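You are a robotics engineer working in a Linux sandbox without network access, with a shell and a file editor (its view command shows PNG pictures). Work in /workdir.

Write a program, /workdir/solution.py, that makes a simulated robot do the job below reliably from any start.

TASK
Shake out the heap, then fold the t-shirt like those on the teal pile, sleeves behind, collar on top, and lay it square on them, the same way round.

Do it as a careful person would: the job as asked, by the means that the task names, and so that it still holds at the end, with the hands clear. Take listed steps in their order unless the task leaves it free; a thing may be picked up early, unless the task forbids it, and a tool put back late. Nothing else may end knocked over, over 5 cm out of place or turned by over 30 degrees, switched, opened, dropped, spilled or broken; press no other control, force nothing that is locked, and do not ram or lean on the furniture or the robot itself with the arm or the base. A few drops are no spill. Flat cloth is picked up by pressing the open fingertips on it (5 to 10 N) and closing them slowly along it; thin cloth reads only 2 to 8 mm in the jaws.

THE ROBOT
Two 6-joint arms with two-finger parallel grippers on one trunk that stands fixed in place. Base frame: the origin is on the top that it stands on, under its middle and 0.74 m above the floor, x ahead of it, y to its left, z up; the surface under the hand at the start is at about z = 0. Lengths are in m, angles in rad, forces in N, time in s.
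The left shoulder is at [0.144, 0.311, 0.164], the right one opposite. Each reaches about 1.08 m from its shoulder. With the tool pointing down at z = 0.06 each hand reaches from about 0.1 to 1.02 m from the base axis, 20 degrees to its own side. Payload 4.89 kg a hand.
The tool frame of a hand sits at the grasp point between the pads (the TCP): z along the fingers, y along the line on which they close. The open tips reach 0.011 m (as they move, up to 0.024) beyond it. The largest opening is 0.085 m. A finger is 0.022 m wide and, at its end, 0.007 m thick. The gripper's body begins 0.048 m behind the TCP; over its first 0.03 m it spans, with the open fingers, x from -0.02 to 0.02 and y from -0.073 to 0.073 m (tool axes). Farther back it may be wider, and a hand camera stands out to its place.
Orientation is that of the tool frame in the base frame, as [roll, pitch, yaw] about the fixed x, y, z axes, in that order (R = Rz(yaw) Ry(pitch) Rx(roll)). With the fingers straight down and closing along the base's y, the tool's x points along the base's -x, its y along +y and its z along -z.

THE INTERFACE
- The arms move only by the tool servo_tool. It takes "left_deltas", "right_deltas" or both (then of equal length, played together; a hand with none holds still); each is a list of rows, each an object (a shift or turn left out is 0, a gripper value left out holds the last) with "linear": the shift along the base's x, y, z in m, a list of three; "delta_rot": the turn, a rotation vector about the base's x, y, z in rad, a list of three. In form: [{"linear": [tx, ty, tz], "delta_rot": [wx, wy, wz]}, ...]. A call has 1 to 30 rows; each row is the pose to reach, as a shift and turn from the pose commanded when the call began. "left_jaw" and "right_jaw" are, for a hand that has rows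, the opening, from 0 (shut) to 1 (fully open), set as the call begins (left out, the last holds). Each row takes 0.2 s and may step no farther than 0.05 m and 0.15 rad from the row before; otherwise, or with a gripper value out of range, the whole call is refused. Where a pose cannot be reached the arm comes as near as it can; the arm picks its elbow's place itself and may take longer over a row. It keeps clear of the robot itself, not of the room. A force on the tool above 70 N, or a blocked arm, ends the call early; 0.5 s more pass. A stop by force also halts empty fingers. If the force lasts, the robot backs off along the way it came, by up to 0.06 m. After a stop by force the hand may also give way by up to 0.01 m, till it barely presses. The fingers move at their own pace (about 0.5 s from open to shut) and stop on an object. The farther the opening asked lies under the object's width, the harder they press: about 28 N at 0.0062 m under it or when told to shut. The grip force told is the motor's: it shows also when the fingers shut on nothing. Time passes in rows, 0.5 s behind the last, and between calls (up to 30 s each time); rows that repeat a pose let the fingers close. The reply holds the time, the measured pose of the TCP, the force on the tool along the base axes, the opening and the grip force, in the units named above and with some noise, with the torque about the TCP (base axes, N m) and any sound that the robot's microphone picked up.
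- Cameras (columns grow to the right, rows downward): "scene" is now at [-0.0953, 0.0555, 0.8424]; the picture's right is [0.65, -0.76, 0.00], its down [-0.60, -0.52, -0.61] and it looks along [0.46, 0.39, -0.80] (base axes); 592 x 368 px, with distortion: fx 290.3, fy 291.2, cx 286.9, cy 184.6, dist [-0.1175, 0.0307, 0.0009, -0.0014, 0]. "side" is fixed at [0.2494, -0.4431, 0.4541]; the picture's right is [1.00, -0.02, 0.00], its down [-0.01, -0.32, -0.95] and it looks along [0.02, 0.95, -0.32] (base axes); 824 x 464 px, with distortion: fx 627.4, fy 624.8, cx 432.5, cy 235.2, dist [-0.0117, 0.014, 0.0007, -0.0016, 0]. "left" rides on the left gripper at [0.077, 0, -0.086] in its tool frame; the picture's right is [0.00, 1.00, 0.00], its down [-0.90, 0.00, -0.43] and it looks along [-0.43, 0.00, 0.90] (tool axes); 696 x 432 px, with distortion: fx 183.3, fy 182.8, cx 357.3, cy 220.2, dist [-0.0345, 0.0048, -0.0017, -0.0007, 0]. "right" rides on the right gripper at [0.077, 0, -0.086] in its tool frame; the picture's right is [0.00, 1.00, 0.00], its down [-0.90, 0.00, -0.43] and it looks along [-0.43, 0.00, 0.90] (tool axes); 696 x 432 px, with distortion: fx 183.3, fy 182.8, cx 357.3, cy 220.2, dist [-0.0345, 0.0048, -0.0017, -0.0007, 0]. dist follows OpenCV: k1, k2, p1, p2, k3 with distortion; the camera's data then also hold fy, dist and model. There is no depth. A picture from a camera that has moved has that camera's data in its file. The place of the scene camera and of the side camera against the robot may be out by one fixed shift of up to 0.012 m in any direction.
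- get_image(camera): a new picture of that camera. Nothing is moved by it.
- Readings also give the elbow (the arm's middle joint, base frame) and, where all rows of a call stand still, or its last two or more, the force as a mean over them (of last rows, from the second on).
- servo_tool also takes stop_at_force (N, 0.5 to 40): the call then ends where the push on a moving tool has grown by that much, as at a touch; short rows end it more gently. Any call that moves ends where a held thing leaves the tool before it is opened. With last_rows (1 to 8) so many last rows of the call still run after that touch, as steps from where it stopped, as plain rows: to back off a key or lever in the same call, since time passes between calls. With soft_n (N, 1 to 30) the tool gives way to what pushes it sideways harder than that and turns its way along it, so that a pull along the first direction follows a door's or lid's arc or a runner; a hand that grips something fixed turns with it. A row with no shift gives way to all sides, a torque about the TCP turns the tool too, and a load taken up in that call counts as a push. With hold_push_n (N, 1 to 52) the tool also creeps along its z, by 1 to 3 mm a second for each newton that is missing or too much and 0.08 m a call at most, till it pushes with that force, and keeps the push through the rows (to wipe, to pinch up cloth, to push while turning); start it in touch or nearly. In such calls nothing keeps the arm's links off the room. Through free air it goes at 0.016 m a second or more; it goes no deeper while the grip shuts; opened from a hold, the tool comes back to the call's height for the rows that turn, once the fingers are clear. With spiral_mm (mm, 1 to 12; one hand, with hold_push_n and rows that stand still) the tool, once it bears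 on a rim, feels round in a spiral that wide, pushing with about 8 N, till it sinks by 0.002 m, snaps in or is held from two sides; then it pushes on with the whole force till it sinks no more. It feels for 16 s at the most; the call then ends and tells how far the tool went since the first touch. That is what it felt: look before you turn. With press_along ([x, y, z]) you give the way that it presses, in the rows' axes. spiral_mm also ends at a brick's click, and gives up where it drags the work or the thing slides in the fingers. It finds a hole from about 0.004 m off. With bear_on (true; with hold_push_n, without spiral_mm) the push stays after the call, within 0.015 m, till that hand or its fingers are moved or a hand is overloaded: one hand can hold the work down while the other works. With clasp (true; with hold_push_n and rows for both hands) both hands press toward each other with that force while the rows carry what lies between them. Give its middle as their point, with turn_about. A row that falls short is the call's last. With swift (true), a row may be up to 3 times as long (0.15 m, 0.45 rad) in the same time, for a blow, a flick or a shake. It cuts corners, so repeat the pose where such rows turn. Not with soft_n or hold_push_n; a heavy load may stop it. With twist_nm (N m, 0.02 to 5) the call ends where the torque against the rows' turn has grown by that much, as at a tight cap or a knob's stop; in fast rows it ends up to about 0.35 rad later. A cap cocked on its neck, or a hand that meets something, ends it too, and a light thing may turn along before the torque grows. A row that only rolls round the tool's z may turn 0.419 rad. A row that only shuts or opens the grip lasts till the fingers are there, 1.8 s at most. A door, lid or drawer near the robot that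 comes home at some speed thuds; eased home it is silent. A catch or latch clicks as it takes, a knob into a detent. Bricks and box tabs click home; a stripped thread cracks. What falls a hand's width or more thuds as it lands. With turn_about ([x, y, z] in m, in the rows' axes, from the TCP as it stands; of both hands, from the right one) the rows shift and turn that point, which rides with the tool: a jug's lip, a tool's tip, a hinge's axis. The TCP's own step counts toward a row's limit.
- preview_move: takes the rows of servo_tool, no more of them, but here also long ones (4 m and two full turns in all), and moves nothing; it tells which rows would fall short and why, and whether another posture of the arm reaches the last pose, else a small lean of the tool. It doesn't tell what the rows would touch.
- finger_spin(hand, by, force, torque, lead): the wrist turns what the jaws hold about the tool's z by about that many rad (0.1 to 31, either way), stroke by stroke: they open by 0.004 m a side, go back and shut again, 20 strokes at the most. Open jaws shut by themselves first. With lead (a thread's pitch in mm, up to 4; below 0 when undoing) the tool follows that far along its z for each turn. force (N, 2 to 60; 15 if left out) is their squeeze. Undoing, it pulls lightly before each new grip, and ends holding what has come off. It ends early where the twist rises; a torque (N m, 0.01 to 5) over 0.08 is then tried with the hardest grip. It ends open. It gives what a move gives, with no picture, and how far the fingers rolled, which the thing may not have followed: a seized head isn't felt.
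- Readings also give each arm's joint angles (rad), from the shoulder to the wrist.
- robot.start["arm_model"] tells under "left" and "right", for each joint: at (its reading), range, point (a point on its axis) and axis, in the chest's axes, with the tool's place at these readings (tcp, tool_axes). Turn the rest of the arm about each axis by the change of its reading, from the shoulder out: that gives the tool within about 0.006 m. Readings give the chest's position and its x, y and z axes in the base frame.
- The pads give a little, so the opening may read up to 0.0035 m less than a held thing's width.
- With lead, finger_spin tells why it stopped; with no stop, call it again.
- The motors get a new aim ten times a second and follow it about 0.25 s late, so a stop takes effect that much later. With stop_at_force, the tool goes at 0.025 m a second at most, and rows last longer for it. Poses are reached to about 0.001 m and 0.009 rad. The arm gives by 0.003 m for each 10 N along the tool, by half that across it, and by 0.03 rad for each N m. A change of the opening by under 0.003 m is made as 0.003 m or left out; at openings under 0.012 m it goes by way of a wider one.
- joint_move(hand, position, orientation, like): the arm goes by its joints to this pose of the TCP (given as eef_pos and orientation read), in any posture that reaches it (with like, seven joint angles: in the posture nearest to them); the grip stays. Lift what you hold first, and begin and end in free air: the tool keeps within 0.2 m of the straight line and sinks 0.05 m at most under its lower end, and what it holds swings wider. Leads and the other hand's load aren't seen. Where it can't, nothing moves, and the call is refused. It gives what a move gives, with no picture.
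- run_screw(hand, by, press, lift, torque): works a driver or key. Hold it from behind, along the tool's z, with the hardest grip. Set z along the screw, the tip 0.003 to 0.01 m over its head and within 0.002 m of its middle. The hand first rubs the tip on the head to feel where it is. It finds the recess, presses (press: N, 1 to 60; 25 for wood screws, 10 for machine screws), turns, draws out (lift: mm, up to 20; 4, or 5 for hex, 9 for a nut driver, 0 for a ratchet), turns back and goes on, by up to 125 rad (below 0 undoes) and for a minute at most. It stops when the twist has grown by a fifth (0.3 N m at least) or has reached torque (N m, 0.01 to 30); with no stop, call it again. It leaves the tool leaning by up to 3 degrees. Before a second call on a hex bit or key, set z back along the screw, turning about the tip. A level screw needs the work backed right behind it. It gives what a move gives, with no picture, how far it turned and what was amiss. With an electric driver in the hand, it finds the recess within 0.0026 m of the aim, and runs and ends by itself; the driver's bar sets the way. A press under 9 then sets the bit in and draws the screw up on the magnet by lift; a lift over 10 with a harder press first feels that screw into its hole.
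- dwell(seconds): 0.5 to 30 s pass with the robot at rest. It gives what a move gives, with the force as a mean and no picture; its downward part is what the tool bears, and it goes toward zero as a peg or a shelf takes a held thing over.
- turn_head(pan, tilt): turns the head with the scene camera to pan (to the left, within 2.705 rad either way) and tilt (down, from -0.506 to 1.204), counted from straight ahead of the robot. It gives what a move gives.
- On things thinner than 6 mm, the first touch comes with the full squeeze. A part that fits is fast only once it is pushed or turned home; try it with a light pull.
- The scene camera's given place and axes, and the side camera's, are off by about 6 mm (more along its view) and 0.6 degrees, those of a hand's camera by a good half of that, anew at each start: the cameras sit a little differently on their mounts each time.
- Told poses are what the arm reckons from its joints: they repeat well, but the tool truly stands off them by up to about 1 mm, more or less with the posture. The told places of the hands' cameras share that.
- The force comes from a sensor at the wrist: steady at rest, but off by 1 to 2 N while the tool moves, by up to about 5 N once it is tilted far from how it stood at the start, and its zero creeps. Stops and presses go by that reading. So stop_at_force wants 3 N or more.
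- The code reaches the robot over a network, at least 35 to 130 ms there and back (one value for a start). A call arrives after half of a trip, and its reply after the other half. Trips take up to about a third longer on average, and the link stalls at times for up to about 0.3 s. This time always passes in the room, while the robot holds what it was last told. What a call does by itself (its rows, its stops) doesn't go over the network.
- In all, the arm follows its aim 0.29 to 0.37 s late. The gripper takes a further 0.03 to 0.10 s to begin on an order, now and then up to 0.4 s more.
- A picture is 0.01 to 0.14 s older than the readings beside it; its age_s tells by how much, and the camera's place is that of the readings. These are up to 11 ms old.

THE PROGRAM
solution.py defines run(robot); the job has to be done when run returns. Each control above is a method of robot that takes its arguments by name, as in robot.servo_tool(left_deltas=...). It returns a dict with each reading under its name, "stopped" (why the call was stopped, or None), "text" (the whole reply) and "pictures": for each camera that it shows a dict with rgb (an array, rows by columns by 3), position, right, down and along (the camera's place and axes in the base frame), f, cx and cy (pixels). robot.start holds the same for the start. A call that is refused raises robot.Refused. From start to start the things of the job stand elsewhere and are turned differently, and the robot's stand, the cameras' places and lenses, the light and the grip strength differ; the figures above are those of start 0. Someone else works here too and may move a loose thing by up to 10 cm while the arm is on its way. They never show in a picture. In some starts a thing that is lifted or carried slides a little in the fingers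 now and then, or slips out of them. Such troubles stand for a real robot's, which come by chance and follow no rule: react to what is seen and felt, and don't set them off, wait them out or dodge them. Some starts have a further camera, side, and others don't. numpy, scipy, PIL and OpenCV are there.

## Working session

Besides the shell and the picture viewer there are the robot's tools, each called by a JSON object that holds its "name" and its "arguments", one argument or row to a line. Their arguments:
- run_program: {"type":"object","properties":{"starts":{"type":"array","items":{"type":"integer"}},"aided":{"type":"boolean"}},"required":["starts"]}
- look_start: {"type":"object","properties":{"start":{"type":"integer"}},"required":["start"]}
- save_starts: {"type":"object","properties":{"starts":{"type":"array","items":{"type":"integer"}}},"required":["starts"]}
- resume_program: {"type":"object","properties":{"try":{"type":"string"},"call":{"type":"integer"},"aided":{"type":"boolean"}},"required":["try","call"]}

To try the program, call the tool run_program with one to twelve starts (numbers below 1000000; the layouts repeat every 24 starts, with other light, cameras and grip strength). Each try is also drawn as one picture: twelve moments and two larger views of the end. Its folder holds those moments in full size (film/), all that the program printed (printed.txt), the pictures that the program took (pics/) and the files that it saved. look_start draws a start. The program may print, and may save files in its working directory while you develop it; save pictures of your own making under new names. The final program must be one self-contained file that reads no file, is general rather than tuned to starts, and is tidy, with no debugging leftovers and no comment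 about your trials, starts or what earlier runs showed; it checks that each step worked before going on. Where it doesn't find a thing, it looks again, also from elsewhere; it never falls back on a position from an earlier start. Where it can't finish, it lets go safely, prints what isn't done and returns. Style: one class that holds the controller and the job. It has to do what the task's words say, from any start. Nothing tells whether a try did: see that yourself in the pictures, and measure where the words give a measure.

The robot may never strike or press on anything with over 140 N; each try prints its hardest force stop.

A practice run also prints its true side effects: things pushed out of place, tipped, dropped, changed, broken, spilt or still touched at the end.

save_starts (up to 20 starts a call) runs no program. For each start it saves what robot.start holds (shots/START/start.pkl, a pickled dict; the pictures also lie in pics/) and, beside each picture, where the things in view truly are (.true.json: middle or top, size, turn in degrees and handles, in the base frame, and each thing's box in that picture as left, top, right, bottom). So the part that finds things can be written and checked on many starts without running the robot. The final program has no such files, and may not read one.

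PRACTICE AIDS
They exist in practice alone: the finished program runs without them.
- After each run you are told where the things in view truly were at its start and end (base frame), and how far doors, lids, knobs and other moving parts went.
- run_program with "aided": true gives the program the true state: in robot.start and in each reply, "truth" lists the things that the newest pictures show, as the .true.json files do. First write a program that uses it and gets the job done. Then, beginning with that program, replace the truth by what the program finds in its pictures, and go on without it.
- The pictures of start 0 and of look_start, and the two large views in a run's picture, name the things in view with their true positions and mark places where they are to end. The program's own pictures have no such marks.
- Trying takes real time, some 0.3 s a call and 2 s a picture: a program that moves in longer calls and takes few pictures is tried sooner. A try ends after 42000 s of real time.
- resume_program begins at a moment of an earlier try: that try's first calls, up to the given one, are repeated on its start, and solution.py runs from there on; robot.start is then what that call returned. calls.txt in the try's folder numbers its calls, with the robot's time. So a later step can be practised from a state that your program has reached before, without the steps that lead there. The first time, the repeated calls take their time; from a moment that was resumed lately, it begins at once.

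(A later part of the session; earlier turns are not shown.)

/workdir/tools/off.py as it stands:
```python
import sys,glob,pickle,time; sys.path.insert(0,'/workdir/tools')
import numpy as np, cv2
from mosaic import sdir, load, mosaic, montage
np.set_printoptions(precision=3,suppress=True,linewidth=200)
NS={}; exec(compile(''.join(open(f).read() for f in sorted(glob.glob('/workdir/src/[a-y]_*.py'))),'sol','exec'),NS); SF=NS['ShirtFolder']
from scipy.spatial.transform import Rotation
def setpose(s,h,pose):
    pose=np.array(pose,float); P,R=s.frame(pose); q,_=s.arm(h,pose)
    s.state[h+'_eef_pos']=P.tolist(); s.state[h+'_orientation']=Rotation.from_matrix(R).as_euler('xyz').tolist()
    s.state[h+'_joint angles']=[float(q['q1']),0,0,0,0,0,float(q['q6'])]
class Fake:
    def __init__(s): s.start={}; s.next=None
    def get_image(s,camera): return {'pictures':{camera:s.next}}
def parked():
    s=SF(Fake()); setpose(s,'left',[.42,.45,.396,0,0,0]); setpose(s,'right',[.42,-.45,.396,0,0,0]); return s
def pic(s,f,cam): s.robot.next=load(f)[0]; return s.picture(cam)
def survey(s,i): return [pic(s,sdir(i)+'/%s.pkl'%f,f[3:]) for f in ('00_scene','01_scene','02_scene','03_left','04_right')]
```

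```bash
cd /workdir && cat src/e_job.py && cat src/z_dev.py
```

```text
    # ---------------------------------------------------------------- the job

    def look_round(self):
        """Pictures of the whole table from the head, with the arms out of the way; a second look is from other poses."""
        (share, pans), pictures = next(self.lookouts), []
        self.travel({hand: HOME[hand] * [1, share, 1, 1, 1, 1] for hand in HANDS})
        for pan in np.array(pans) * np.copysign(1, self.state["head pan, tilt"][0]):
            self.call("turn_head", pan=float(pan), tilt=1.1)
            pictures.append(self.picture("scene"))
        self.call("turn_head", pan=0.0, tilt=1.05)
        return pictures

    def survey(self):
        """Finds the table, the pile and the heap, and chooses where to fold."""
        for hand in HANDS:
            self.face_forward(hand)
        pictures = self.look_round()
        self.table = self.find_table(pictures)
        things = self.find_things(pictures + [self.picture(hand) for hand in HANDS])[:2]
        if len(things) < 2 or not any(map(self.find_pile, things)):
            raise RuntimeError("the heap and the pile were not both found")
        self.calibrate()
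        self.shirt = max(things, key=lambda thing: self.to_box(thing, self.pile)), self.pile["heading"] + np.pi
        self.place = self.folding_place()

    def find_pile(self, centre):
        """Measures the pile from above, unless its print shows that it has not moved; tells whether it is there."""
        for height in (0.36, 0.46, 0.54):
            picture = self.look(centre, centre + self.ring((0.08, 0.42 * height), 16), height)
            top = self.pile["top"] if self.pile else 0.04
            pile = self.pile if self.pile and self.shows_print(picture, top, 0.005) else self.measure_pile(picture, centre, top)
            if pile:
                self.pile = pile
                return True
        return False

    def calibrate(self):
        """Looks at the pile from several sides with both hands, to learn its height and how the cameras sit."""
        centre, first = self.pile["centre"], self.pile["picture"]["camera"]
        for _ in range(2):
            views = [self.pile["picture"]]
            for hand, count in ((first, 2), (OTHER[first], 3)):
                yaws = [self.pose(hand)[3]] if hand == first else []
                for shift in self.ring((0.1,), count)[1:]:
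                    views.append(self.look(centre + shift, centre + self.ring((0.06, 0.12), 8), 0.36, 0.15, [hand], yaws))
                    yaws.append(self.pose(hand)[3])
            fit = self.fit_mounts(views)
            if fit:
                self.mounts, top = fit
                self.pile = self.measure_pile(self.remount(views[0], self.mounts[first]), centre, top) or self.pile
                return

    def see_shirt(self, size, height, z=0.004):
        """Looks down on the shirt, expected within a box of that size; again where a part is out of sight."""
        spots = np.array([(a, b) for a in np.linspace(-0.5, 0.5, 5) for b in np.linspace(-0.5, 0.5, 5) if abs(a * b) < 0.2])
        centre, pictures = self.shirt[0], []
        spots = spots * size @ self.axes(self.shirt[1])
        for attempt in range(3):
            pictures.append(self.look(centre, centre + spots, height + 0.03 * attempt, 0.15))
            shape = self.outline(pictures, centre, z)
            if not shape:
                things = [thing for thing in self.find_things(self.look_round()) if self.to_box(thing, self.pile) > 0]
                centre = things[0] if things else self.pile["centre"]
            elif len(shape["cut"]) > 20 and attempt < 2:
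                centre = shape["points"].mean(0)
                spots = (shape["cut"][::len(shape["cut"]) // 6, None] + self.ring((0.035,), 4)).reshape(-1, 2) - centre
            else:
                return shape
        raise RuntimeError("the shirt was not found")

    def take(self, plan, shape):
        """Pinches the cloth as a plan begins; gives the head's picture from just before."""
        cost, paths = plan
        if cost > 80:
            raise RuntimeError("the cloth lies out of the hands' reach")
        middle = shape["points"].mean(0)
        self.travel({hand: path[0] for hand, path in paths.items()}, dict.fromkeys(HANDS, 0.7))
        self.paths, before = paths, self.picture("scene")
        self.pinch({hand: path[1] for hand, path in paths.items()},
                   {hand: self.unit(self.angle(middle - path[1, :2])) for hand, path in paths.items()})
        return before

    def shake_out(self, shape, corners, hang, level=0.0):
        """Takes the shirt by two corners, shakes it open and lays it down with its free end trailing."""
        corners = sorted(corners, key=lambda corner: corner[0] @ self.unit(self.shirt[1] + np.pi / 2))
        plan = partial(self.plan_shake, corners, level, hang)
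        place = self.staging_place(plan, hang[1] / 2, hang[1] / 2 - 0.03, self.angle(corners[0][0] - corners[1][0]) + np.pi / 2, self.place[1])
        self.take(plan(place), shape)
        self.carry(2, -7)
        self.shirt = place
        self.draw_taut(-8)
        jerk = np.r_[-0.04 * self.unit(place[1]), -0.06, 0, 0, 0]
        self.play({hand: [path[-7] + k * jerk for k in (1, 1, 0, 0) * 3 + (0, 0)] for hand, path in self.paths.items()},
                  step=0.1, swift=True)
        self.carry(-6, -2)
        self.release()

    def turn_over(self, shape, outward):
        """Takes the shirt by its hem and lays it flat on its other face: at the folding place, if that is its front.

        While the shoulders are doubled over they may hide the print."""
        for _ in range(2):
            points = np.array([self.outermost(shape, outward + sign * np.pi / 4) for sign in (1, -1)])
            outward = self.angle(points[0] - points[1]) - np.pi / 2
        plan, place = partial(self.plan_hem, points, outward), self.place
        front = shape["print"] > PRINTED or shape["area"] < 0.11
        if not front or plan(place)[0] > 20:
            place = self.staging_place(plan, 0.21, 0.24, outward + np.pi, self.place[1] + np.pi * front)
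        self.take(plan(place), shape)
        self.carry(2, -2)
        self.shirt = place
        self.release()

    def lay_anew(self, shape, heading, stuck):
        """Turns the open shirt over by its hem.

        If that has just rolled the hem up or leads nowhere, it is shaken by its cuffs instead and laid front up."""
        along = shape["points"] @ self.unit(heading)
        cuffs = [(self.outermost(shape, outward), outward) for outward in (heading + SLEEVE, heading - SLEEVE)]
        laid_by_hem = any(point @ self.unit(heading) > along.mean() for point in self.held)
        if laid_by_hem and (stuck or np.ptp(along) < 0.422) and not any(self.crowding(point, 0.04) for point, _ in cuffs):
            self.shirt = self.shirt[0], heading + np.pi * (shape["print"] < PRINTED)
            self.shake_out(shape, cuffs, BY_CUFFS)
        else:
            self.turn_over(shape, heading)

    def lies_ready(self, shape, heading, reach):
        """Whether the shirt lies on its front at the folding place, its trunk flat, both sleeves reaching out that far
        and every fold within the hands' reach."""
        astray = np.linalg.norm(shape["points"].mean(0) - self.place[0]) + 0.3 * abs(self.wrap(heading - self.place[1]))
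        if astray > 0.2 or shape["print"] > PRINTED or shape["area"] < 0.11:
            return False
        middle, heading, length = self.centre_line(shape, heading)
        amiss, sleeve = self.flatness(shape, middle - length / 2 * self.unit(heading), heading)
        return (length > 0.412 and amiss < 0.003 and sleeve > reach
                and self.folding_cost(middle, heading) < self.folding_cost(*self.place) + 14)

    def spread_out(self):
        """Shakes and turns the shirt until it lies ready to be folded; gives its outline."""
        turns = 0
        while self.state["t"] < PATIENCE:
            shape = self.see_shirt(*(((0.5, 0.54), 0.49) if self.held else ((0.32, 0.32), 0.42)))
            heading, likeness = self.find_hem(shape, self.shirt[1])
            hem = likeness > (0.905 if shape["area"] > 0.105 else 0.945)
            if hem and self.lies_ready(shape, heading, 0.217 - 0.007 * turns):
                self.shirt = self.centre_line(shape, heading)[:2]
                return shape
            turns = turns + 1 if hem and turns < 9 else 0
            if turns:
                self.lay_anew(shape, heading, turns % 4 == 0)
            else:
                self.shake_out(shape, *self.find_grips(shape))
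        raise RuntimeError("the shirt could not be laid flat")

    def fold_side(self, sign):
        """Folds a side with its sleeve over the back: the first from the spread shirt, the second in line with the first."""
        shape = self.spread_out() if sign > 0 else self.see_shirt((0.48, 0.5), 0.47)
        (middle, heading), widths = self.shirt, self.pile["size"][1] - NARROWER
        points = np.array([self.outermost(shape, heading + sign * SLEEVE, 0.017), self.outermost(shape, heading + sign * np.pi / 4)])
        edge = widths / 2 - OFF_CENTRE
        if sign < 0:
            self.expect(shape, heading, (0.39, 0.225), (0.47, 0.385), "the first side is not folded in")
            edge = np.polyval(self.left_edge(shape, middle, heading, (0.08, 0.06))[0], (points - middle) @ self.unit(heading))
        before = self.take(self.plan_side(points, middle, heading, sign, DRAG + widths - edge), shape)
        drift, out = self.drift(before, self.picture("scene"), sign), self.unit(heading + sign * np.pi / 2)
        for path in self.paths.values():
            inward = (path[1, :2] - path[:, :2]) @ out
            more = np.clip(np.polyval(drift, (path[1, :2] - middle) @ self.unit(heading)), -DRAG, DRAG)
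            path[:, :2] += np.outer(2 * more * np.minimum(inward / inward[-3], 1), out)
        self.carry(2, -2)
        self.release()

    def expect(self, shape, heading, least, most, trouble):
        """Makes sure that an outline measures as it should along a heading and across it."""
        size = np.ptp(shape["points"] @ self.axes(heading).T, axis=0)
        if (size < least).any() or (size > most).any():
            raise RuntimeError(trouble)

    def halve(self):
        """Folds the hem over onto the shoulders."""
        shape = self.see_shirt((0.5, 0.26), 0.44, 0.008)
        strip, (length, width) = self.fit_box(shape["points"], self.shirt[1], (0.15, 0.9)), self.pile["size"]
        self.expect(shape, strip["heading"], (0.39, width - 0.035), (0.47, width + 0.035), "the sides are not folded in")
        if self.ragged(shape, strip):
            raise RuntimeError("a sleeve is not folded in")
        points, ahead = self.find_end(shape, strip), self.unit(strip["heading"])
        fold = strip["centre"] + (length + 0.031 - strip["size"][0] / 2) * ahead
        self.take(self.plan_halve(points, strip["heading"] + np.pi, 2 * (points[0] - fold) @ ahead), shape)
        self.carry(2, -2)
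        self.release()
        self.shirt = fold - length / 2 * ahead, strip["heading"]

    def stack(self):
        """Lays the packet on the pile, collar over collar."""
        if not self.find_pile(self.pile["centre"]):
            raise RuntimeError("the pile could not be made out")
        shape = self.see_shirt((0.3, 0.26), 0.38, 0.012)
        packet = self.fit_box(shape["points"], self.shirt[1], (0.25, 0.88))
        self.expect(shape, packet["heading"], self.pile["size"] - 0.04, self.pile["size"] + 0.04, "the shirt is not folded to size")
        self.take(self.plan_stack(self.find_end(shape, packet), packet["heading"] + np.pi, np.linspace(-0.075, 0.125, 9)), shape)
        hang = -1 - len(LAY_BY_FOLD)
        self.carry(2, hang)
        self.call("dwell", seconds=0.5)
        self.shirt = self.pile["centre"], self.pile["heading"] + np.pi
        self.carry(hang, -2)
        self.release(0.35)

    def see_top(self):
        """Looks down on the pile with the shirt on it; gives the picture and their outline."""
        centre = self.pile["centre"]
        picture = self.look(centre, centre + self.ring((0.07, 0.13, 0.17), 12), 0.38)
        grid, colours, seen = self.plan_view(picture, centre, 0.3, self.pile["top"] + PACKET / 2)
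        blobs = self.blobs(grid, ndimage.binary_opening(self.teal(colours, seen)), 0.02)
        if not blobs:
            raise RuntimeError("the pile could not be made out")
        return picture, self.shape(grid, ndimage.binary_fill_holes(blobs[0]))

    def square_up(self):
        """Smooths the fold down and brushes the collar sideways until it lies over the pile's."""
        self.brush((-0.07, 0), (-0.008, 0))
        for _ in range(3):
            collar, middle = self.shoulders(*self.see_top())
            aside = collar / 2 + middle
            if abs(aside) < 0.008:
                return
            self.brush((0.055, aside / 2), (0, -np.copysign(min(abs(aside) + 0.005, 0.024), aside)))

    def check(self):
        """Makes sure that the shirt keeps to the pile's edges and shows its collar and print where the pile did."""
        picture, shape = self.see_top()
        if self.to_box(shape["points"], self.pile).max() > 0.022 or self.ragged(shape, self.pile):
            raise RuntimeError("the shirt sticks out over the pile")
        if np.ptp(self.shoulders(picture, shape)) > 0.025:
            raise RuntimeError("the collar is not in the middle")
        if not self.shows_print(picture, self.pile["top"] + PACKET, 0.035):
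            raise RuntimeError("the shirt does not lie smooth and square on the pile")

    def take_off(self):
        """Takes the shirt off the pile by its shoulders, if it lies there, and shakes it out."""
        if self.to_box(self.shirt[0], self.pile) < 0:
            picture, shape = self.see_top()
            if not self.outline([picture], self.pile["centre"], 0.004):
                corners = [(point, self.pile["heading"]) for point in self.find_end(shape, self.pile)]
                self.shake_out(shape, corners, BY_SHOULDERS, self.pile["top"] + 0.008)

    def attempt(self, *steps):
        """Takes steps in turn, each a second time if it fails; gives the trouble that remains, if any."""
        for step in steps:
            for last in (False, True):
                try:
                    step()
                    break
                except (RuntimeError, ValueError, IndexError, self.robot.Refused) as trouble:
                    self.let_go()
                    if last:
                        return trouble
        return None

    def do_job(self):
        trouble = self.attempt(self.survey)
        if not trouble:
            for _ in range(4):
                trouble = self.attempt(self.take_off, partial(self.fold_side, 1), partial(self.fold_side, -1),
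                                       self.halve, self.stack, self.square_up, self.check)
                if not trouble or self.state["t"] > 0.7 * PATIENCE:
                    break
        if trouble:
            print("The shirt is not neatly folded on the pile:", trouble)


def run(robot):
    ShirtFolder(robot).do_job()


import os, pickle, time, traceback, builtins, copy
np.set_printoptions(precision=3, suppress=True, linewidth=200)
_log = None
def log(*a):
    global _log
    _log = _log or open('log.txt', 'a')
    builtins.print(*a, file=_log, flush=True)
class Enough(Exception): pass
class Spy:
    def __init__(s, r): s.r = r
    def __getattr__(s, k): return getattr(s.r, k)
    def get_image(s, **k):
        r = s.r.get_image(**k)
        if r.get('truth') and k['camera'] in HANDS: log('TRUTH', r['truth'])
        return r
class Dev(ShirtFolder):
    step = 'start'; count = 0; extra = True; last = None
    def call(self, name, **k):
        t = time.time(); r = super().call(name, **k); L = self.state
        n = max([len(v) for kk, v in k.items() if kk.endswith('deltas')] + [0])
        log('   ', name, n, 't', L['t'], 'real %.0f' % (time.time() - t), *[x for h in HANDS for x in (h[0].upper(), self.pose(h), L[h + '_ft_force'], L[h + '_grip_width'])], r.get('stopped') or '')
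        return r
    def save(self, p, name):
        f = '%02d_%s_%s.pkl' % (self.count, self.step, name); p['pile'] = self.pile and {k: v for k, v in self.pile.items() if k != 'picture'}; pickle.dump((p, None), open(f, 'wb')); self.count += 1; return f
    def picture(self, cam):
        p = super().picture(cam); self.last = (p, self.save(p, 'look' if cam != 'scene' else 'scene')); return p
    def snap(self, name, cams):
        for cam in cams:
            if self.extra and cam in self.robot.start['pictures']: self.save(ShirtFolder.picture(self, cam), name + cam[:2])
    def take(self, plan, shape):
        cost, paths = plan
        p, f = self.last; p['marks'] = [(k, path[i, :2]) for path in paths.values() for k, i in ((0, 1), (1, -3))]; pickle.dump((p, None), open(f, 'wb'))
        log('PLAN', self.step, 'cost %.1f' % cost, 'apart %.3f' % self.apart(*[self.arm(h, paths[h])[1] for h in HANDS]).min() if len(paths) == 2 else '')
        for h, p in paths.items(): log('PLAN  ', h, 'slack %.3f' % self.slack(h, p)[0].min(), p[1], p[-3], 'spin %.0f leans %.2f %.2f' % (np.degrees(p[-3, 3] - p[1, 3]), np.linalg.norm(p[1, 4:]), np.linalg.norm(p[-3, 4:])))
        r = super().take(plan, shape); log('PINCH', self.step, [self.state[h + '_grip_width'] for h in HANDS]); return r
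    def drift(self, *a):
        r = super().drift(*a); log('DRIFT', a[2], DRAG + np.polyval(r, [-0.1, 0.2]), self.shirt); return r
    def check(self):
        if FAULT.get('check'): FAULT['check'] -= 1; log('FAIL injected'); raise RuntimeError('injected')
        log('STEP check', self.state['t']); super().check(); log('DONE check')
    def carry(self, first, last):
        f = FAULT.get(self.step)
        if f:
            f[0] -= 1
            if f[0] == 0:
                log('INJECT', f); super().carry(first, f[1])
                self.play({h: [self.pose(h)] * 4 for h in f[2]}, dict.fromkeys(f[2], 0.35)); raise RuntimeError('injected')
        if self.step == 'stack' and last == -2:
            self.snap('hang', ('side', 'scene'))
        super().carry(first, last)
    def release(self, *a):
        if self.step == 'stack': self.snap('down', ('side', 'scene', 'left', 'right'))
        super().release(*a)
    def fit_mounts(self, views):
        r = super().fit_mounts(views); log('MOUNTS', r and ({k: 1000 * v for k, v in r[0].items()}, r[1]), [self.find_print(p, self.pile['top'])[2] for p in views]); return r
    def see_top(self):
        old, self.step = self.step, 'check'; picture, shape = r = super().see_top(); spots, found, scores = self.find_print(picture, self.pile['top'] + PACKET); d = (found - spots) @ self.axes(self.pile['heading']).T
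        log('CHECK', self.state['t'], 'over %.3f' % self.to_box(shape['points'], self.pile).max(), 'along', d[:, 0], 'left', d[:, 1], 'scores', scores, 'collar %.3f middle %.3f' % self.shoulders(picture, shape)); self.snap('end', ('side', 'scene')); self.step = old; return r
    def brush(self, spot, shift):
        old = self.step
        if spot[0] < 0: self.see_top()
        log('BRUSH', spot, shift); self.step = 'brush'; super().brush(spot, shift); self.step = old
    def best_place(self, *a):
        t = time.time(); r = super().best_place(*a); log('PLACE' if self.step == 'survey' else 'STAGE', r[0], '%.2f' % r[1], 'cpu %.0f' % (time.time() - t)); return r
    def expect(self, shape, heading, *a):
        log('SIZE', self.step, np.ptp(shape['points'] @ self.axes(heading).T, axis=0)); super().expect(shape, heading, *a)
    def centre_line(self, *a):
        r = super().centre_line(*a); log('FLAT', r); return r
    def flatness(self, *a):
        r = super().flatness(*a); log('AMISS', r); return r
    def find_hem(self, shape, *a):
        r = super().find_hem(shape, *a); log('HEM', np.array(r), 'print %.4f cut %.2f area %.3f length %.3f' % (shape['print'], len(shape['cut']) * CELL, len(shape['points']) * CELL ** 2, np.ptp(shape['points'] @ self.unit(r[0])))); return r
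    def find_grips(self, shape):
        c, hang = super().find_grips(shape); f = FAULT.pop('grips', None); a = self.angle(c[0][0] - c[1][0])
        if f == 'blunt': c = [(self.outermost(shape, a + k), a + k) for k in (1.57, -1.57)]
        if f == 'half': c = [c[0], (self.outermost(shape, a + 2.0), a + 2.0)]
        if f == 'in': c = [c[0], (c[1][0] + 0.04 * self.unit(a), c[1][1])]
        if f == 'swap': self.shirt = self.shirt[0], self.shirt[1] + np.pi
        log('GRIPS', f, hang); return c, hang
    def turn_over(self, shape, outward):
        if FAULT.pop('blind', None): shape = dict(shape, print=0)
        return ShirtFolder.turn_over(self, shape, outward)
    def lies_ready(self, *a):
        r = super().lies_ready(*a); log('READY', r, FAULT); return r and not FAULT.get('cuffs')
    def lay_anew(self, shape, heading, stuck):
        if shape['area'] > 0.12 and FAULT.pop('cuffs', None): stuck = True
        log('ANEW', stuck); super().lay_anew(shape, heading, stuck)
    def fit_box(self, *a):
        r = super().fit_box(*a); log('BOX', self.step, r['centre'], '%.3f' % r['heading'], r['size']); return r
def _stage(name):
    f = getattr(Dev, name)
    def g(self, *a, **k):
        if self.state['t'] > LIMIT.get(name, 1e9): raise Enough(name)
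        pickle.dump({k: getattr(self, k) for k in ('table', 'pile', 'mounts', 'place', 'shirt')}, open('state_%03d.st' % self.state['t'], 'wb'))
        old = self.step; self.step = name; log('STEP', name, self.state['t'], a if len(str(a)) < 300 else '')
        try: r = f(self, *a, **k)
        except RuntimeError as e: log('FAIL', name, self.state['t'], e); raise
        except (ValueError, IndexError, self.robot.Refused) as e: log('FAIL', name, self.state['t'], traceback.format_exc()); raise
        finally: self.step = old
        if name == 'spread_out' and FAULT.get('stop') and not FAULT.get('check'): raise Enough('spread')
        log('DONE', name, self.state['t'], [self.pile[k] for k in ('centre', 'heading', 'size', 'top')] if name in ('survey', 'stack') else ''); return r
    setattr(Dev, name, g)
for _n in ('survey', 'spread_out', 'shake_out', 'turn_over', 'fold_side', 'halve', 'stack', 'square_up', 'take_off', 'let_go'): _stage(_n)
def run(robot):
    try: variant(int(os.getcwd().split('start')[-1]))
    except ValueError: LIMIT.clear()
    try: Dev(Spy(robot)).do_job()
    except Enough as e: log('ENOUGH', e); print('practice limit at', e)
    except Exception: log(traceback.format_exc()); print(traceback.format_exc())
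```

```bash
cd /workdir && cat src/b_see.py
```

```text
    # ---------------------------------------------------------------- pictures

    @staticmethod
    def project(picture, points):
        """Pixel of each point, and whether it lies in the picture."""
        d = points - picture["position"]
        depth = d @ picture["along"]
        x, y = (d @ picture[k] / np.maximum(depth, 1e-3) for k in ("right", "down"))
        k1, k2, p1, p2, k3 = picture.get("dist", np.zeros(5))
        r2 = x * x + y * y
        radial = 1 + r2 * (k1 + r2 * (k2 + r2 * k3))
        u = picture["f"] * (x * radial + 2 * p1 * x * y + p2 * (r2 + 2 * x * x)) + picture["cx"]
        v = picture.get("fy", picture["f"]) * (y * radial + p1 * (r2 + 2 * y * y) + 2 * p2 * x * y) + picture["cy"]
        rows, columns = picture["rgb"].shape[:2]
        inside = (depth > 0.01) & (r2 < 6) & (u > 1) & (u < columns - 2) & (v > 1) & (v < rows - 2)
        return np.where(inside, u, -1), np.where(inside, v, -1), inside

    @staticmethod
    def remount(picture, error):
        """The picture with its camera shifted and turned a little, in the camera's own axes."""
        axes = np.array([picture[key] for key in ("right", "down", "along")])
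        right, down, along = Rotation.from_rotvec(error[3:]).as_matrix() @ axes
        return dict(picture, position=picture["position"] + error[:3] @ axes, right=right, down=down, along=along)

    def hidden(self, eye, points, spheres, radii):
        """Whether a sphere stands between the eye (..., 3) and each of the points (n, 3)."""
        rays = points - eye[..., None, :]
        rays /= np.linalg.norm(rays, axis=-1, keepdims=True)
        centres = spheres - eye[..., None, :]
        tangent = np.sqrt(np.maximum((centres ** 2).sum(-1) - radii ** 2, 1e-6))
        return (rays @ np.swapaxes(centres, -1, -2) > tangent[..., None, :]).any(-1)

    def screens(self, hand, poses, own_camera):
        """Spheres and radii of an arm as far as it can block a view."""
        spheres, radii = self.arm(hand, poses)[1], self.RADII + 0.012
        radii[2:6] += 0.008
        tcp, rot = self.frame(poses)
        fingers = [tcp + z * rot[..., 2] + y * rot[..., 1] for z in (-0.02, -0.005, 0.008) for y in (-0.048, 0.048)]
        base = [tcp * 0 + [0.06, 0.42 * SIDE[hand], z] for z in (0.02, 0.1, 0.17)]
        keep = np.r_[:23] if own_camera else np.r_[:28]
        if own_camera:
            radii[19:23] = 0.04, 0.04, 0.028, 0.028
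        return (np.concatenate([spheres[..., keep, :], np.stack(fingers + base, -2)], -2),
                np.r_[radii[keep], [0.016] * 6, [0.08] * 3])

    def picture(self, camera):
        picture = dict(self.robot.get_image(camera=camera)["pictures"][camera], camera=camera)
        for key in ("position", "right", "down", "along"):
            picture[key] = np.asarray(picture[key], float)
        parts = [self.screens(hand, self.pose(hand), hand == camera) for hand in HANDS]
        pole = np.linspace([0.03, 0, 0.03], [-0.09, 0, 0.45], 9)
        picture["screens"] = (np.concatenate([parts[0][0], parts[1][0], pole]),
                              np.r_[parts[0][1], parts[1][1], [0.05] * 9])
        return self.remount(picture, self.mounts.get(camera, np.zeros(6)))

    def plan_view(self, picture, centre, reach, z=0.004, cell=CELL):
        """The picture redrawn on a level grid: its points, their colours, and which are in sight."""
        steps = np.arange(-reach, reach, cell)
        grid = np.stack(np.meshgrid(centre[0] + steps, centre[1] + steps, indexing="ij"), -1)
        points = np.concatenate([grid, np.full(grid.shape[:2] + (1,), z)], -1)
        u, v, inside = self.project(picture, points)
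        colours = cv2.remap(picture["rgb"].astype("f4"), u.astype("f4"), v.astype("f4"), cv2.INTER_LINEAR)
        coarse = points[::3, ::3]
        blocked = self.hidden(picture["position"], coarse.reshape(-1, 3), *picture["screens"])
        blocked = np.kron(blocked.reshape(coarse.shape[:2]), np.ones((3, 3), bool))[:len(steps), :len(steps)]
        return grid, colours, inside & ~blocked

    @staticmethod
    def balanced(colours, seen):
        """Colours divided by that of the bare table, which is the commonest pale one."""
        sample = colours[seen]
        pale = sample[(np.ptp(sample, axis=1) < 0.3 * sample.max(1)) & (sample[:, 0] > 0.6 * sample[:, 0].mean())]
        return colours / np.maximum(np.median(pale, 0), 1) if len(pale) else colours / 128

    def teal(self, colours, seen):
        red, green, blue = np.moveaxis(cv2.GaussianBlur(self.balanced(colours, seen), (0, 0), 0.7), -1, 0)
        sure = seen & (green - red > 0.16 * (green + red) + 0.02) & (blue < 1.17 * green)
        if not sure.any():
            return sure
        fringe = seen & ndimage.binary_dilation(sure, iterations=2)
        return sure | (fringe & (green - red > 0.5 * np.median((green - red)[sure])))

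    def find_table(self, pictures):
        """The table's four sides as (outward normal, offset, whether a wall stands on it)."""
        places, slopes, tints = [], [], []
        for picture in pictures:
            grid, colours, seen = self.plan_view(picture, (0.3, 0), 1.2, 0, 0.005)
            logs = cv2.GaussianBlur(np.log(self.balanced(colours, seen) + 0.06), (0, 0), 1.0)
            near_cloth = ndimage.binary_dilation(self.teal(colours, seen), iterations=9)
            seen = ndimage.binary_erosion(seen, iterations=5) & ~near_cloth
            slope = np.stack(np.gradient(logs, axis=(0, 1)), -1)
            places.append(grid[seen])
            slopes.append((slope / (np.linalg.norm(slope, axis=(-1, -2), keepdims=True) + 0.2))[seen])
            tints.append((logs[..., 0] - logs[..., 2])[seen])
        places, slopes, tints = (np.concatenate(x) for x in (places, slopes, tints))

        def edges(heading, keep):
            """Strength of long straight edges square to a heading, by offset in 5 mm steps."""
            bins = np.round(places[keep] @ self.unit(heading) / 0.005).astype(int) + 400
            across = slopes[keep] @ self.unit(heading)
            mean = np.array([np.bincount(bins, across[:, k], 800) for k in range(3)])
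            mean /= np.bincount(bins, minlength=800) + 60
            return np.linalg.norm(mean - ndimage.median_filter(mean, (1, 31)), axis=0)

        def squareness(heading):
            return sum((edges(heading + k * np.pi / 2, np.s_[::3]) ** 2).sum() for k in (0, 1))

        def abreast(k):
            return np.all([places @ normals[k - j] < max(offsets[k - j], 0.2) for j in (1, 3)], 0)

        heading = max(np.radians(np.arange(0, 90, 1.5)), key=squareness)
        heading = max(heading + np.radians(np.arange(-1, 1.1, 0.25)), key=squareness)
        normals = [self.unit(heading + k * np.pi / 2) for k in range(4)]
        offsets, steps = np.full(4, 0.5), 0.005 * np.arange(-400, 400)
        for k in list(range(4)) * 2:
            strength = edges(heading + k * np.pi / 2, abreast(k)) * (steps > max(ON_TABLE @ normals[k]))
            peaks = (strength > max(0.09, 0.3 * strength.max())) & (strength == ndimage.maximum_filter(strength, 5))
            offsets[k] = steps[peaks.argmax()] if peaks.any() else 1.0
        sides = []
        for k in range(4):
            beyond = abreast(k) & (abs(places @ normals[k] - offsets[k] - 0.14) < 0.11)
            open_side = beyond.sum() > 200 and np.mean(tints[beyond] > 0.2) > 0.35
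            sides.append((normals[k], offsets[k], not open_side))
        return sides

    def on_table(self, points):
        """How far points lie inside the table's edges."""
        return np.min([offset - points[..., :2] @ normal for normal, offset, _ in self.table], 0)

    def blobs(self, grid, mask, least):
        """The patches of a mask that cover at least that area, largest first."""
        labels, count = ndimage.label(mask)
        areas = np.bincount(labels.ravel())[1:] * (grid[1, 0, 0] - grid[0, 0, 0]) ** 2
        return [labels == k + 1 for k in np.argsort(-areas) if areas[k] >= least]

    @staticmethod
    def hull(mask):
        corners = cv2.convexHull(cv2.findNonZero(mask.astype("u1")))
        return cv2.fillConvexPoly(np.zeros(mask.shape, "u1"), corners, 1) > 0

    def box_round(self, points):
        """The least box round points."""
        heading = np.radians(cv2.minAreaRect((points * 1000).astype("f4"))[2])
        local = points @ self.axes(heading).T
        low, high = local.min(0), local.max(0)
        return {"centre": (low + high) / 2 @ self.axes(heading), "heading": heading, "size": high - low + CELL}

    def fit_box(self, points, heading, span=(0.12, 0.75)):
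        """A box round points, lined up with their sides over a span of their length."""
        for _ in range(3):
            along, across = (points @ self.axes(heading).T).T
            middle, stations = (along.min() + along.max()) / 2, along.min() + np.ptp(along) * np.linspace(*span, 12)
            edges = np.array([np.percentile(across[abs(along - s) < 0.006], (0, 100)) for s in stations])
            slope, offset = np.polyfit(stations - middle, edges.mean(1), 1)
            centre, heading = np.array([middle, offset]) @ self.axes(heading), heading + slope
        return {"centre": centre, "heading": heading, "size": np.array([np.ptp(along), np.ptp(edges, axis=1).mean()])}

    def find_things(self, pictures):
        """Rough places of the pile, which is square and shows its print, and of the heap."""
        votes, looks = 0, 0
        for picture in pictures:
            grid, colours, seen = self.plan_view(picture, (0.3, 0), 1.1, 0.03, 0.005)
            votes, looks = votes + self.teal(colours, seen), looks + seen
        cloth = ndimage.binary_closing((votes > 0.45 * looks) & (self.on_table(grid) > -0.02))
        found = []
        for blob in self.blobs(grid, cloth, 0.003):
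            filled = ndimage.binary_fill_holes(blob)
            box = self.box_round(grid[filled])
            likeness = filled.sum() * 0.005 ** 2 / box["size"].prod() + 2 * (1 - blob.sum() / filled.sum())
            found.append((likeness - 4 * abs(box["size"] - 0.21).max(), box["centre"]))
        found.sort(key=lambda item: -item[0])
        return [centre for _, centre in found]

    def measure_pile(self, picture, centre, top):
        """The pile as a box that heads toward its collar, which lies away from the print."""
        grid, colours, seen = self.plan_view(picture, centre, 0.26, top - 0.005)
        cloth = ndimage.binary_opening(self.teal(colours, seen), iterations=2)
        blobs = self.blobs(grid, cloth, 0.015)
        if not blobs:
            return None
        blob = min(blobs, key=lambda b: np.linalg.norm(grid[b].mean(0) - centre))
        whole = self.hull(blob)
        box = self.box_round(grid[whole])
        printed = ndimage.binary_erosion(whole, iterations=8) & seen & ~cloth
        square = whole.sum() * CELL ** 2 > 0.84 * box["size"].prod() and box["size"].max() < 0.3
        if not square or printed.sum() < 100 or (ndimage.binary_dilation(whole) & ~seen).sum() > 400:
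            return None
        away = self.angle(box["centre"] - grid[printed].mean(0))
        heading = away + self.wrap(4 * (box["heading"] - away)) / 4
        return dict(self.fit_box(grid[whole], heading), top=top, picture=picture)

    def find_print(self, picture, z):
        """The spots of the pile's print, where a picture shows them on a level, and how well, up to 1."""
        def patch(source, spot, reach, level):
            _, colours, seen = self.plan_view(source, spot, reach, level, 0.001)
            return cv2.GaussianBlur(colours[..., 0], (0, 0), 2), seen
        spots = self.pile["centre"] + PRINT_SPOTS @ self.axes(self.pile["heading"])
        found, scores = [], []
        for spot in spots:
            wide, seen = patch(picture, spot, 0.0575, z)
            fit = cv2.matchTemplate(wide, patch(self.pile["picture"], spot, 0.0275, self.pile["top"])[0], cv2.TM_CCOEFF_NORMED)
            fit = cv2.resize(fit, None, fx=5, fy=5, interpolation=cv2.INTER_CUBIC)
            shift = np.unravel_index(fit.argmax(), fit.shape) - (np.array(fit.shape) - 1) / 2
            found.append(spot + 0.0002 * shift)
            scores.append(fit.max() * (seen.mean() > 0.9))
        return spots, np.array(found), np.array(scores)

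    def shows_print(self, picture, z, within):
        """Whether a picture shows most of the pile's print on a level, that near to where it was."""
        spots, found, scores = self.find_print(picture, z)
        return np.sum((scores > 0.65) & (np.linalg.norm(found - spots, axis=1) < within)) >= 3

    def shoulders(self, picture, shape):
        """How far left of the pile's centre line the top shirt's collar lies, by its print, and the outline's middle there."""
        *places, scores = self.find_print(picture, self.pile["top"] + PACKET)
        spots, found, outline = ((points - self.pile["centre"]) @ self.axes(self.pile["heading"]).T @ [1, 1j]
                                 for points in (*places, shape["points"]))
        good, across = scores > 0.65, outline.imag[abs(outline.real - 0.05) < 0.03]
        if good.sum() < 4:
            return 0.0, 0.0
        fit = np.linalg.lstsq(np.vander(spots[good], 2), found[good], rcond=None)[0]
        return np.polyval(fit, 0.07).imag, (across.min() + across.max()) / 2

    def fit_mounts(self, views):
        """How the hand cameras truly sit, and the height of the pile, from their views of its print."""
        top, sightings = self.pile["top"], []
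        for picture in views:
            spots, found, scores = self.find_print(picture, top)
            pixels = np.array(self.project(picture, np.c_[found, [top] * len(found)])[:2])
            sightings.append((HANDS.index(picture["camera"]), picture, pixels, scores > 0.85))
        spread = np.r_[[0.0035, 0.0035, 0.005, 0.006, 0.006, 0.006] * 2, [0.03] * (1 + spots.size)]

        def misfit(x):
            x = x * spread
            points = np.c_[spots + x[13:].reshape(-1, 2), [top + x[12]] * len(spots)]
            errors = [(self.project(self.remount(picture, x[6 * k:6 * k + 6]), points)[:2] - pixels)[:, good].ravel()
                      for k, picture, pixels, good in sightings]
            return np.concatenate([*errors, 0.4 * x / spread])
        fit = optimize.least_squares(misfit, np.zeros(len(spread)), loss="soft_l1", f_scale=0.8)
        if abs(fit.x[:12]).max() > 4 or fit.fun.std() > 1:
            return None
        x = fit.x * spread
        return {"left": x[:6], "right": x[6:12]}, top + x[12]

    @staticmethod
    def shape(grid, mask):
        """The points of a mask, how deep each lies within it, and its area."""
        return {"points": grid[mask], "depth": (ndimage.distance_transform_edt(mask)[mask] - 0.5) * CELL, "area": mask.sum() * CELL ** 2}

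    def outline(self, pictures, centre, z):
        """The shirt on the table, later pictures filling in what earlier ones hide:
        its shape, how much print shows, and where it runs out of sight."""
        cloth = seen = np.False_
        for picture in pictures:
            grid, colours, clear = self.plan_view(picture, centre, 0.42, z)
            clear &= self.on_table(grid) > -0.05
            teal, eye = self.teal(colours, clear), picture["position"]
            for level in np.linspace(0, self.pile["top"], 4):
                teal &= self.to_box(eye[:2] + (grid - eye[:2]) * (eye[2] - level) / (eye[2] - z), self.pile) > 0.008
            cloth, seen = cloth | (teal & ~seen), seen | clear
        blobs = self.blobs(grid, ndimage.binary_opening(cloth), 0.01)
        if not blobs:
            return None
        bridged = cv2.morphologyEx(blobs[0].astype("u1"), cv2.MORPH_CLOSE, cv2.getStructuringElement(cv2.MORPH_ELLIPSE, (13, 13)))
        whole = ndimage.binary_fill_holes(bridged)
        printed = whole & seen & ~cloth
        seen[[0, -1]], seen[:, [0, -1]] = False, False
        return dict(self.shape(grid, whole), print=printed.sum() * CELL ** 2, cut=grid[ndimage.binary_dilation(whole) & ~seen])

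    def outermost(self, shape, heading, inset=INSET):
        """The point farthest toward a heading that lies that far within the outline."""
        inner = shape["points"][shape["depth"] >= inset - CELL / 4]
        reach = inner @ self.unit(heading)
        return inner[reach > reach.max() - 0.0015].mean(0)

    def find_grips(self, shape):
        """Two corners to shake the shirt by, each as its pinch and outward heading, and how it will hang from them.

        In a heap they are the right-angled corners that lie farthest apart. Once it has opened, one of them
        should lie away from where it was last held, and the ends of a straight edge like the hem come first."""
        points, rim = shape["points"][shape["depth"] < 0.05], shape["points"][shape["depth"] < CELL]
        rim = rim[self.crowding(rim, 0.012) == 0]
        distance, span = cdist(rim, points), cdist(rim, rim)
        small, large, wide = ((distance < r).sum(1) * CELL ** 2 / (np.pi * r * r) for r in (0.013, 0.026, 0.05))
        blunt = np.maximum(large - 0.31, 0) + np.maximum(large - small + 0.02, 0)
        score, hems = span - 0.12 * (blunt[:, None] + blunt), np.zeros(span.shape, bool)
        if shape["area"] > 0.045 and self.held:
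            free = np.minimum(self.to_segment(rim, *self.held), 0.2)
            tips = (wide < 0.35) & (large <= np.where(span < 0.04, large, 1).min(1))
            for i, j in np.argwhere(tips[:, None] & tips & (span > 0.7 * WIDTH) & (span < 1.05 * WIDTH)):
                hems[i, j] = cdist(np.linspace(rim[i], rim[j], 12), rim).min(1).max() < 0.02
            score += 1.5 * np.maximum(free[:, None], free) + 0.35 * hems
        pair = np.unravel_index(score.argmax(), score.shape)
        headings = [self.angle(rim[k] - points[distance[k] < 0.026].mean(0)) for k in pair]
        return [(rim[k] - 0.024 * self.unit(a), a) for k, a in zip(pair, headings)], BY_HEM if hems[pair] else BY_CUFFS

    def find_hem(self, shape, expected):
        """The end of an outline that is most like the lower body: its heading, and how like, up to 1."""
        def likeness(heading):
            local = shape["points"] @ self.axes(heading).T
            band = local[local[:, 0] > np.percentile(local[:, 0], 99) - 0.14, 1]
            inside = abs(band - np.median(band)) < WIDTH / 2
            return inside.sum() / (0.143 * WIDTH / CELL ** 2 + (~inside).sum())
        headings = np.arange(-np.pi, np.pi, 0.04)
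        scores = np.array([likeness(heading) for heading in headings])
        peaks = scores == ndimage.maximum_filter1d(scores, 15, mode="wrap")
        best = np.where(peaks, scores + 0.03 * np.maximum(np.cos(headings - expected), 0), -1).argmax()
        return headings[best], scores[best]

    def centre_line(self, shape, heading):
        """The flat shirt's middle, heading and length, from its side edges and the points of its collar."""
        for _ in range(2):
            local = shape["points"] @ self.axes(heading).T
            stations = np.percentile(local[:, 0], 99) - np.arange(0.05, 0.17, 0.02)
            edges = np.array([np.percentile(local[abs(local[:, 0] - s) < 0.005, 1], (0, 100)) for s in stations])
            lower = np.array([stations.mean(), np.median(edges.mean(1))]) @ self.axes(heading)
            heading += np.polyfit(stations, edges.mean(1), 1)[0]
        local = (shape["points"] - lower) @ self.axes(heading).T
        tips = [local[np.where(abs(local[:, 1] - sign * 0.05) < 0.04, 0.2 * sign * local[:, 1] - local[:, 0], -1).argmax()]
                for sign in (1, -1)]
        neck = lower + np.mean(tips, 0) @ self.axes(heading)
        length = np.percentile(local[:, 0], 99.5) - np.mean(tips, 0)[0]
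        heading = self.angle(lower - neck)
        return neck + length / 2 * self.unit(heading), heading, length

    def flatness(self, shape, neck, heading):
        """The area that an outline lacks of the flat shirt's trunk or has beyond the shirt, and its shorter sleeve's reach.

        A full shoulder counts as reach: the sleeve then lies on top, while one beneath rounds the shoulder off."""
        local = (shape["points"] - neck) @ self.axes(heading).T
        cells = np.clip(np.round(local / CELL).astype(int) + 200, 0, 499)
        found, pattern = np.zeros((2, 500, 500), "u1")
        found[cells[:, 0], cells[:, 1]] = 1
        for sign in (1, -1):
            cv2.fillPoly(pattern, [np.round(PATTERN * [1, sign] / CELL + 200).astype("i4")[:, ::-1]], 1)
        steps = (np.arange(500) - 200) * CELL
        trunk = pattern & (abs(steps) < WIDTH / 2) & (steps[:, None] < 0.4)
        lacking = ndimage.binary_erosion(trunk, iterations=8) & ~ndimage.binary_dilation(found)
        beyond = found & ~ndimage.binary_dilation(pattern, iterations=10)
        reach = np.outer([1, -1], local[:, 1]) + np.maximum(0.085 - 0.7 * local[:, 0], 0)
        return (lacking.sum() + beyond.sum()) * CELL ** 2, reach.max(1).min()

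    def find_end(self, shape, box):
        """Two pinches side by side at the end of the folded shirt that a box round it heads for."""
        axes = self.axes(box["heading"])
        local = (shape["points"] - box["centre"]) @ axes.T
        sides = np.array([1, -1]) * np.clip(box["size"][1] / 2 - 0.025, 0.052, 0.065)
        along = np.mean([local[abs(local[:, 1] - side) < 0.004, 0].max() for side in sides]) - INSET
        return box["centre"] + np.c_[[along] * 2, sides] @ axes

    def drift(self, before, after, sign):
        """How much more than DRAG the shirt has slid toward a side between two pictures, as a line over its length."""
        middle, axes = self.shirt[0], self.axes(self.shirt[1]) * [[1], [sign]]
        depths, clear = [], True
        for picture in (before, after):
            grid, colours, seen = self.plan_view(picture, middle, 0.32)
            cloth = self.teal(colours, seen)
            depths.append(ndimage.distance_transform_edt(cloth) - ndimage.distance_transform_edt(~cloth) - cloth + 0.5)
            clear &= ndimage.binary_erosion(seen, iterations=10)
        local = (grid - middle) @ axes.T
        rim = clear & (abs(depths[0]) < 1) & (abs(local + [0, 0.05]) < [0.25, 0.13]).all(-1) & (self.to_box(grid, self.pile) > 0.04)
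        usual = np.array([0.2 * SLEW / CELL, 0, 0])

        def misfit(x):
            shift = np.c_[[x[2]] * rim.sum(), DRAG / CELL + x[1] + x[0] * local[rim][:, 0] / 0.2] @ axes
            return np.r_[ndimage.map_coordinates(depths[1], (np.argwhere(rim) + shift).T, order=1), [10, 1, 1] * (x - usual)]
        return optimize.least_squares(misfit, usual, loss="soft_l1").x[:2] * CELL / [0.2, 1]

    def left_edge(self, shape, middle, heading, ends):
        """A shape's left edge as a straight line over a centre line, leaving out its ends, and how far cloth juts out of it."""
        local = (shape["points"] - middle) @ self.axes(heading).T
        along = np.arange(local[:, 0].min() + ends[0], local[:, 0].max() - ends[1], 0.005)
        edge = np.array([local[abs(local[:, 0] - s) < 0.004, 1].max() for s in along])
        line = tuple(stats.siegelslopes(edge, along))
        return line, (edge - np.polyval(line, along)).max()

    def ragged(self, shape, box):
        """Whether a sleeve or a layer juts out of either side of the folded shirt."""
        return any(self.left_edge(shape, box["centre"], box["heading"] + turn, (0.02, 0.02))[1] > 0.012 for turn in (0, np.pi))
```

```bash
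cd /workdir && ls && ls runs 2>/dev/null | tail -12; cat tools/tl.sh; cat tools/hz.py; cat tools/ed.py
```

```text
old
pics
runs
shots
solution.py
src
start0
tools
view
048_start1274
048_start1278
048_start1280
048_start1281
048_start1283
048_start1286
048_start1287
048_start1288
048_start1289
048_start1293
048_start1294
048_start1295
for d in /workdir/runs/$1_*; do echo -n "${d: -4}:"; grep -E "^(STEP (shake_out|turn_over|halve|stack|take_off|check)|FAIL|GRIPS|ENOUGH)" $d/log.txt | awk '{ if ($1=="GRIPS") printf " [%s]", substr($3,2,4); else if ($1=="FAIL") printf " <%s>", substr($0,6,90); else printf " %s@%d", substr($2,1,4), $3 }' ; echo; done
"""hz.py run_start,... : zoom of every strip's hem and of the packet after it, aligned (hem down)"""
from off import *
import os,re
s=parked(); rows=[]; lab=[]; K=float(os.environ.get('K',0.0007))
def view(f,c,h,ra,rb,z,T):
    p=load(f)[0]; loc=np.stack(np.meshgrid(np.arange(ra[0],ra[1],K),np.arange(-rb,rb,K),indexing='ij'),-1); P=c+loc@s.axes(h); P=np.concatenate([P,np.full(P.shape[:2]+(1,),z)],-1)
    u,v,ins=s.project(p,P); col=cv2.remap(p['rgb'].astype('f4'),u.astype('f4'),v.astype('f4'),cv2.INTER_CUBIC); m=s.teal(col,ins)
    g=col[...,1]/np.median(col[m][:,1]); im=np.repeat(np.clip(140+330*(g-1),0,255).astype('u1')[...,None],3,-1).copy()
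    px=lambda q:tuple(int(x) for x in (((np.array(q[:2])-c)@s.axes(h).T-[ra[0],-rb])/K)[::-1])
    for j,q in T[1]:
        if not j: cv2.drawMarker(im,px(q),(255,0,255),0,10,1)
    if T[0]:
        for q in T[0]['own_corners'][:2]: cv2.circle(im,px(q),4,(0,0,255),1)
    return im
for n in sys.argv[1].split(','):
    d='/workdir/runs/'+n.replace('_','_start'); L=open(d+'/log.txt').read(); T=[eval(l[6:]) for l in L.split('\n') if l.startswith('TRUTH')]
    fs=sorted(glob.glob(d+'/*.pkl'),key=lambda f:int(os.path.basename(f).split('_')[0])); fs=[f for f in fs if re.search('_look|downle|downri',f)]
    for k,f in enumerate(fs):
        if 'halve_look' in f and 'halve' not in fs[k+1]:
            m=load(f)[0].get('marks')
            if not m: continue
            j=next(j for j in range(k,len(fs)) if 'stack_look' in fs[j] and 'stack_look' not in fs[j+1]); i=k
            while 'halve' in fs[i-1]: i-=1
            tr=lambda k:([x for x in T[k] if 'snow' in x['name']] or [None])[0] if len(T)==len(fs) else None
            c=(m[0][1]+m[2][1])/2; h=s.angle(m[0][1]-m[1][1])
            a=view(fs[i],c,h,(-.2,.04),.11,.008,(tr(i),m)); b=view(fs[j],c,h,(-.43,-.17),.11,.016,(tr(j),load(fs[j])[0].get('marks',[])))
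            im=np.vstack([b,a]); cv2.putText(im,n,(2,14),0,0.5,(0,0,255)); rows.append(im)
C=int(os.environ.get('C',5)); rows+=[0*rows[0]]*(-len(rows)%C)
cv2.imwrite('/workdir/view/'+os.environ.get('O','a')+'.png',np.vstack([np.hstack(rows[i:i+C]) for i in range(0,len(rows),C)]))
def sub(f,a,b):
    f='/workdir/src/'+f; t=open(f).read(); assert t.count(a)==1,(f,a,t.count(a)); open(f,'w').write(t.replace(a,b))
def cut(f,start,end,new):
    f='/workdir/src/'+f; t=open(f).read(); i=t.index(start); j=t.index(end,i) if end else len(t); open(f,'w').write(t[:i]+new+t[j:])
```

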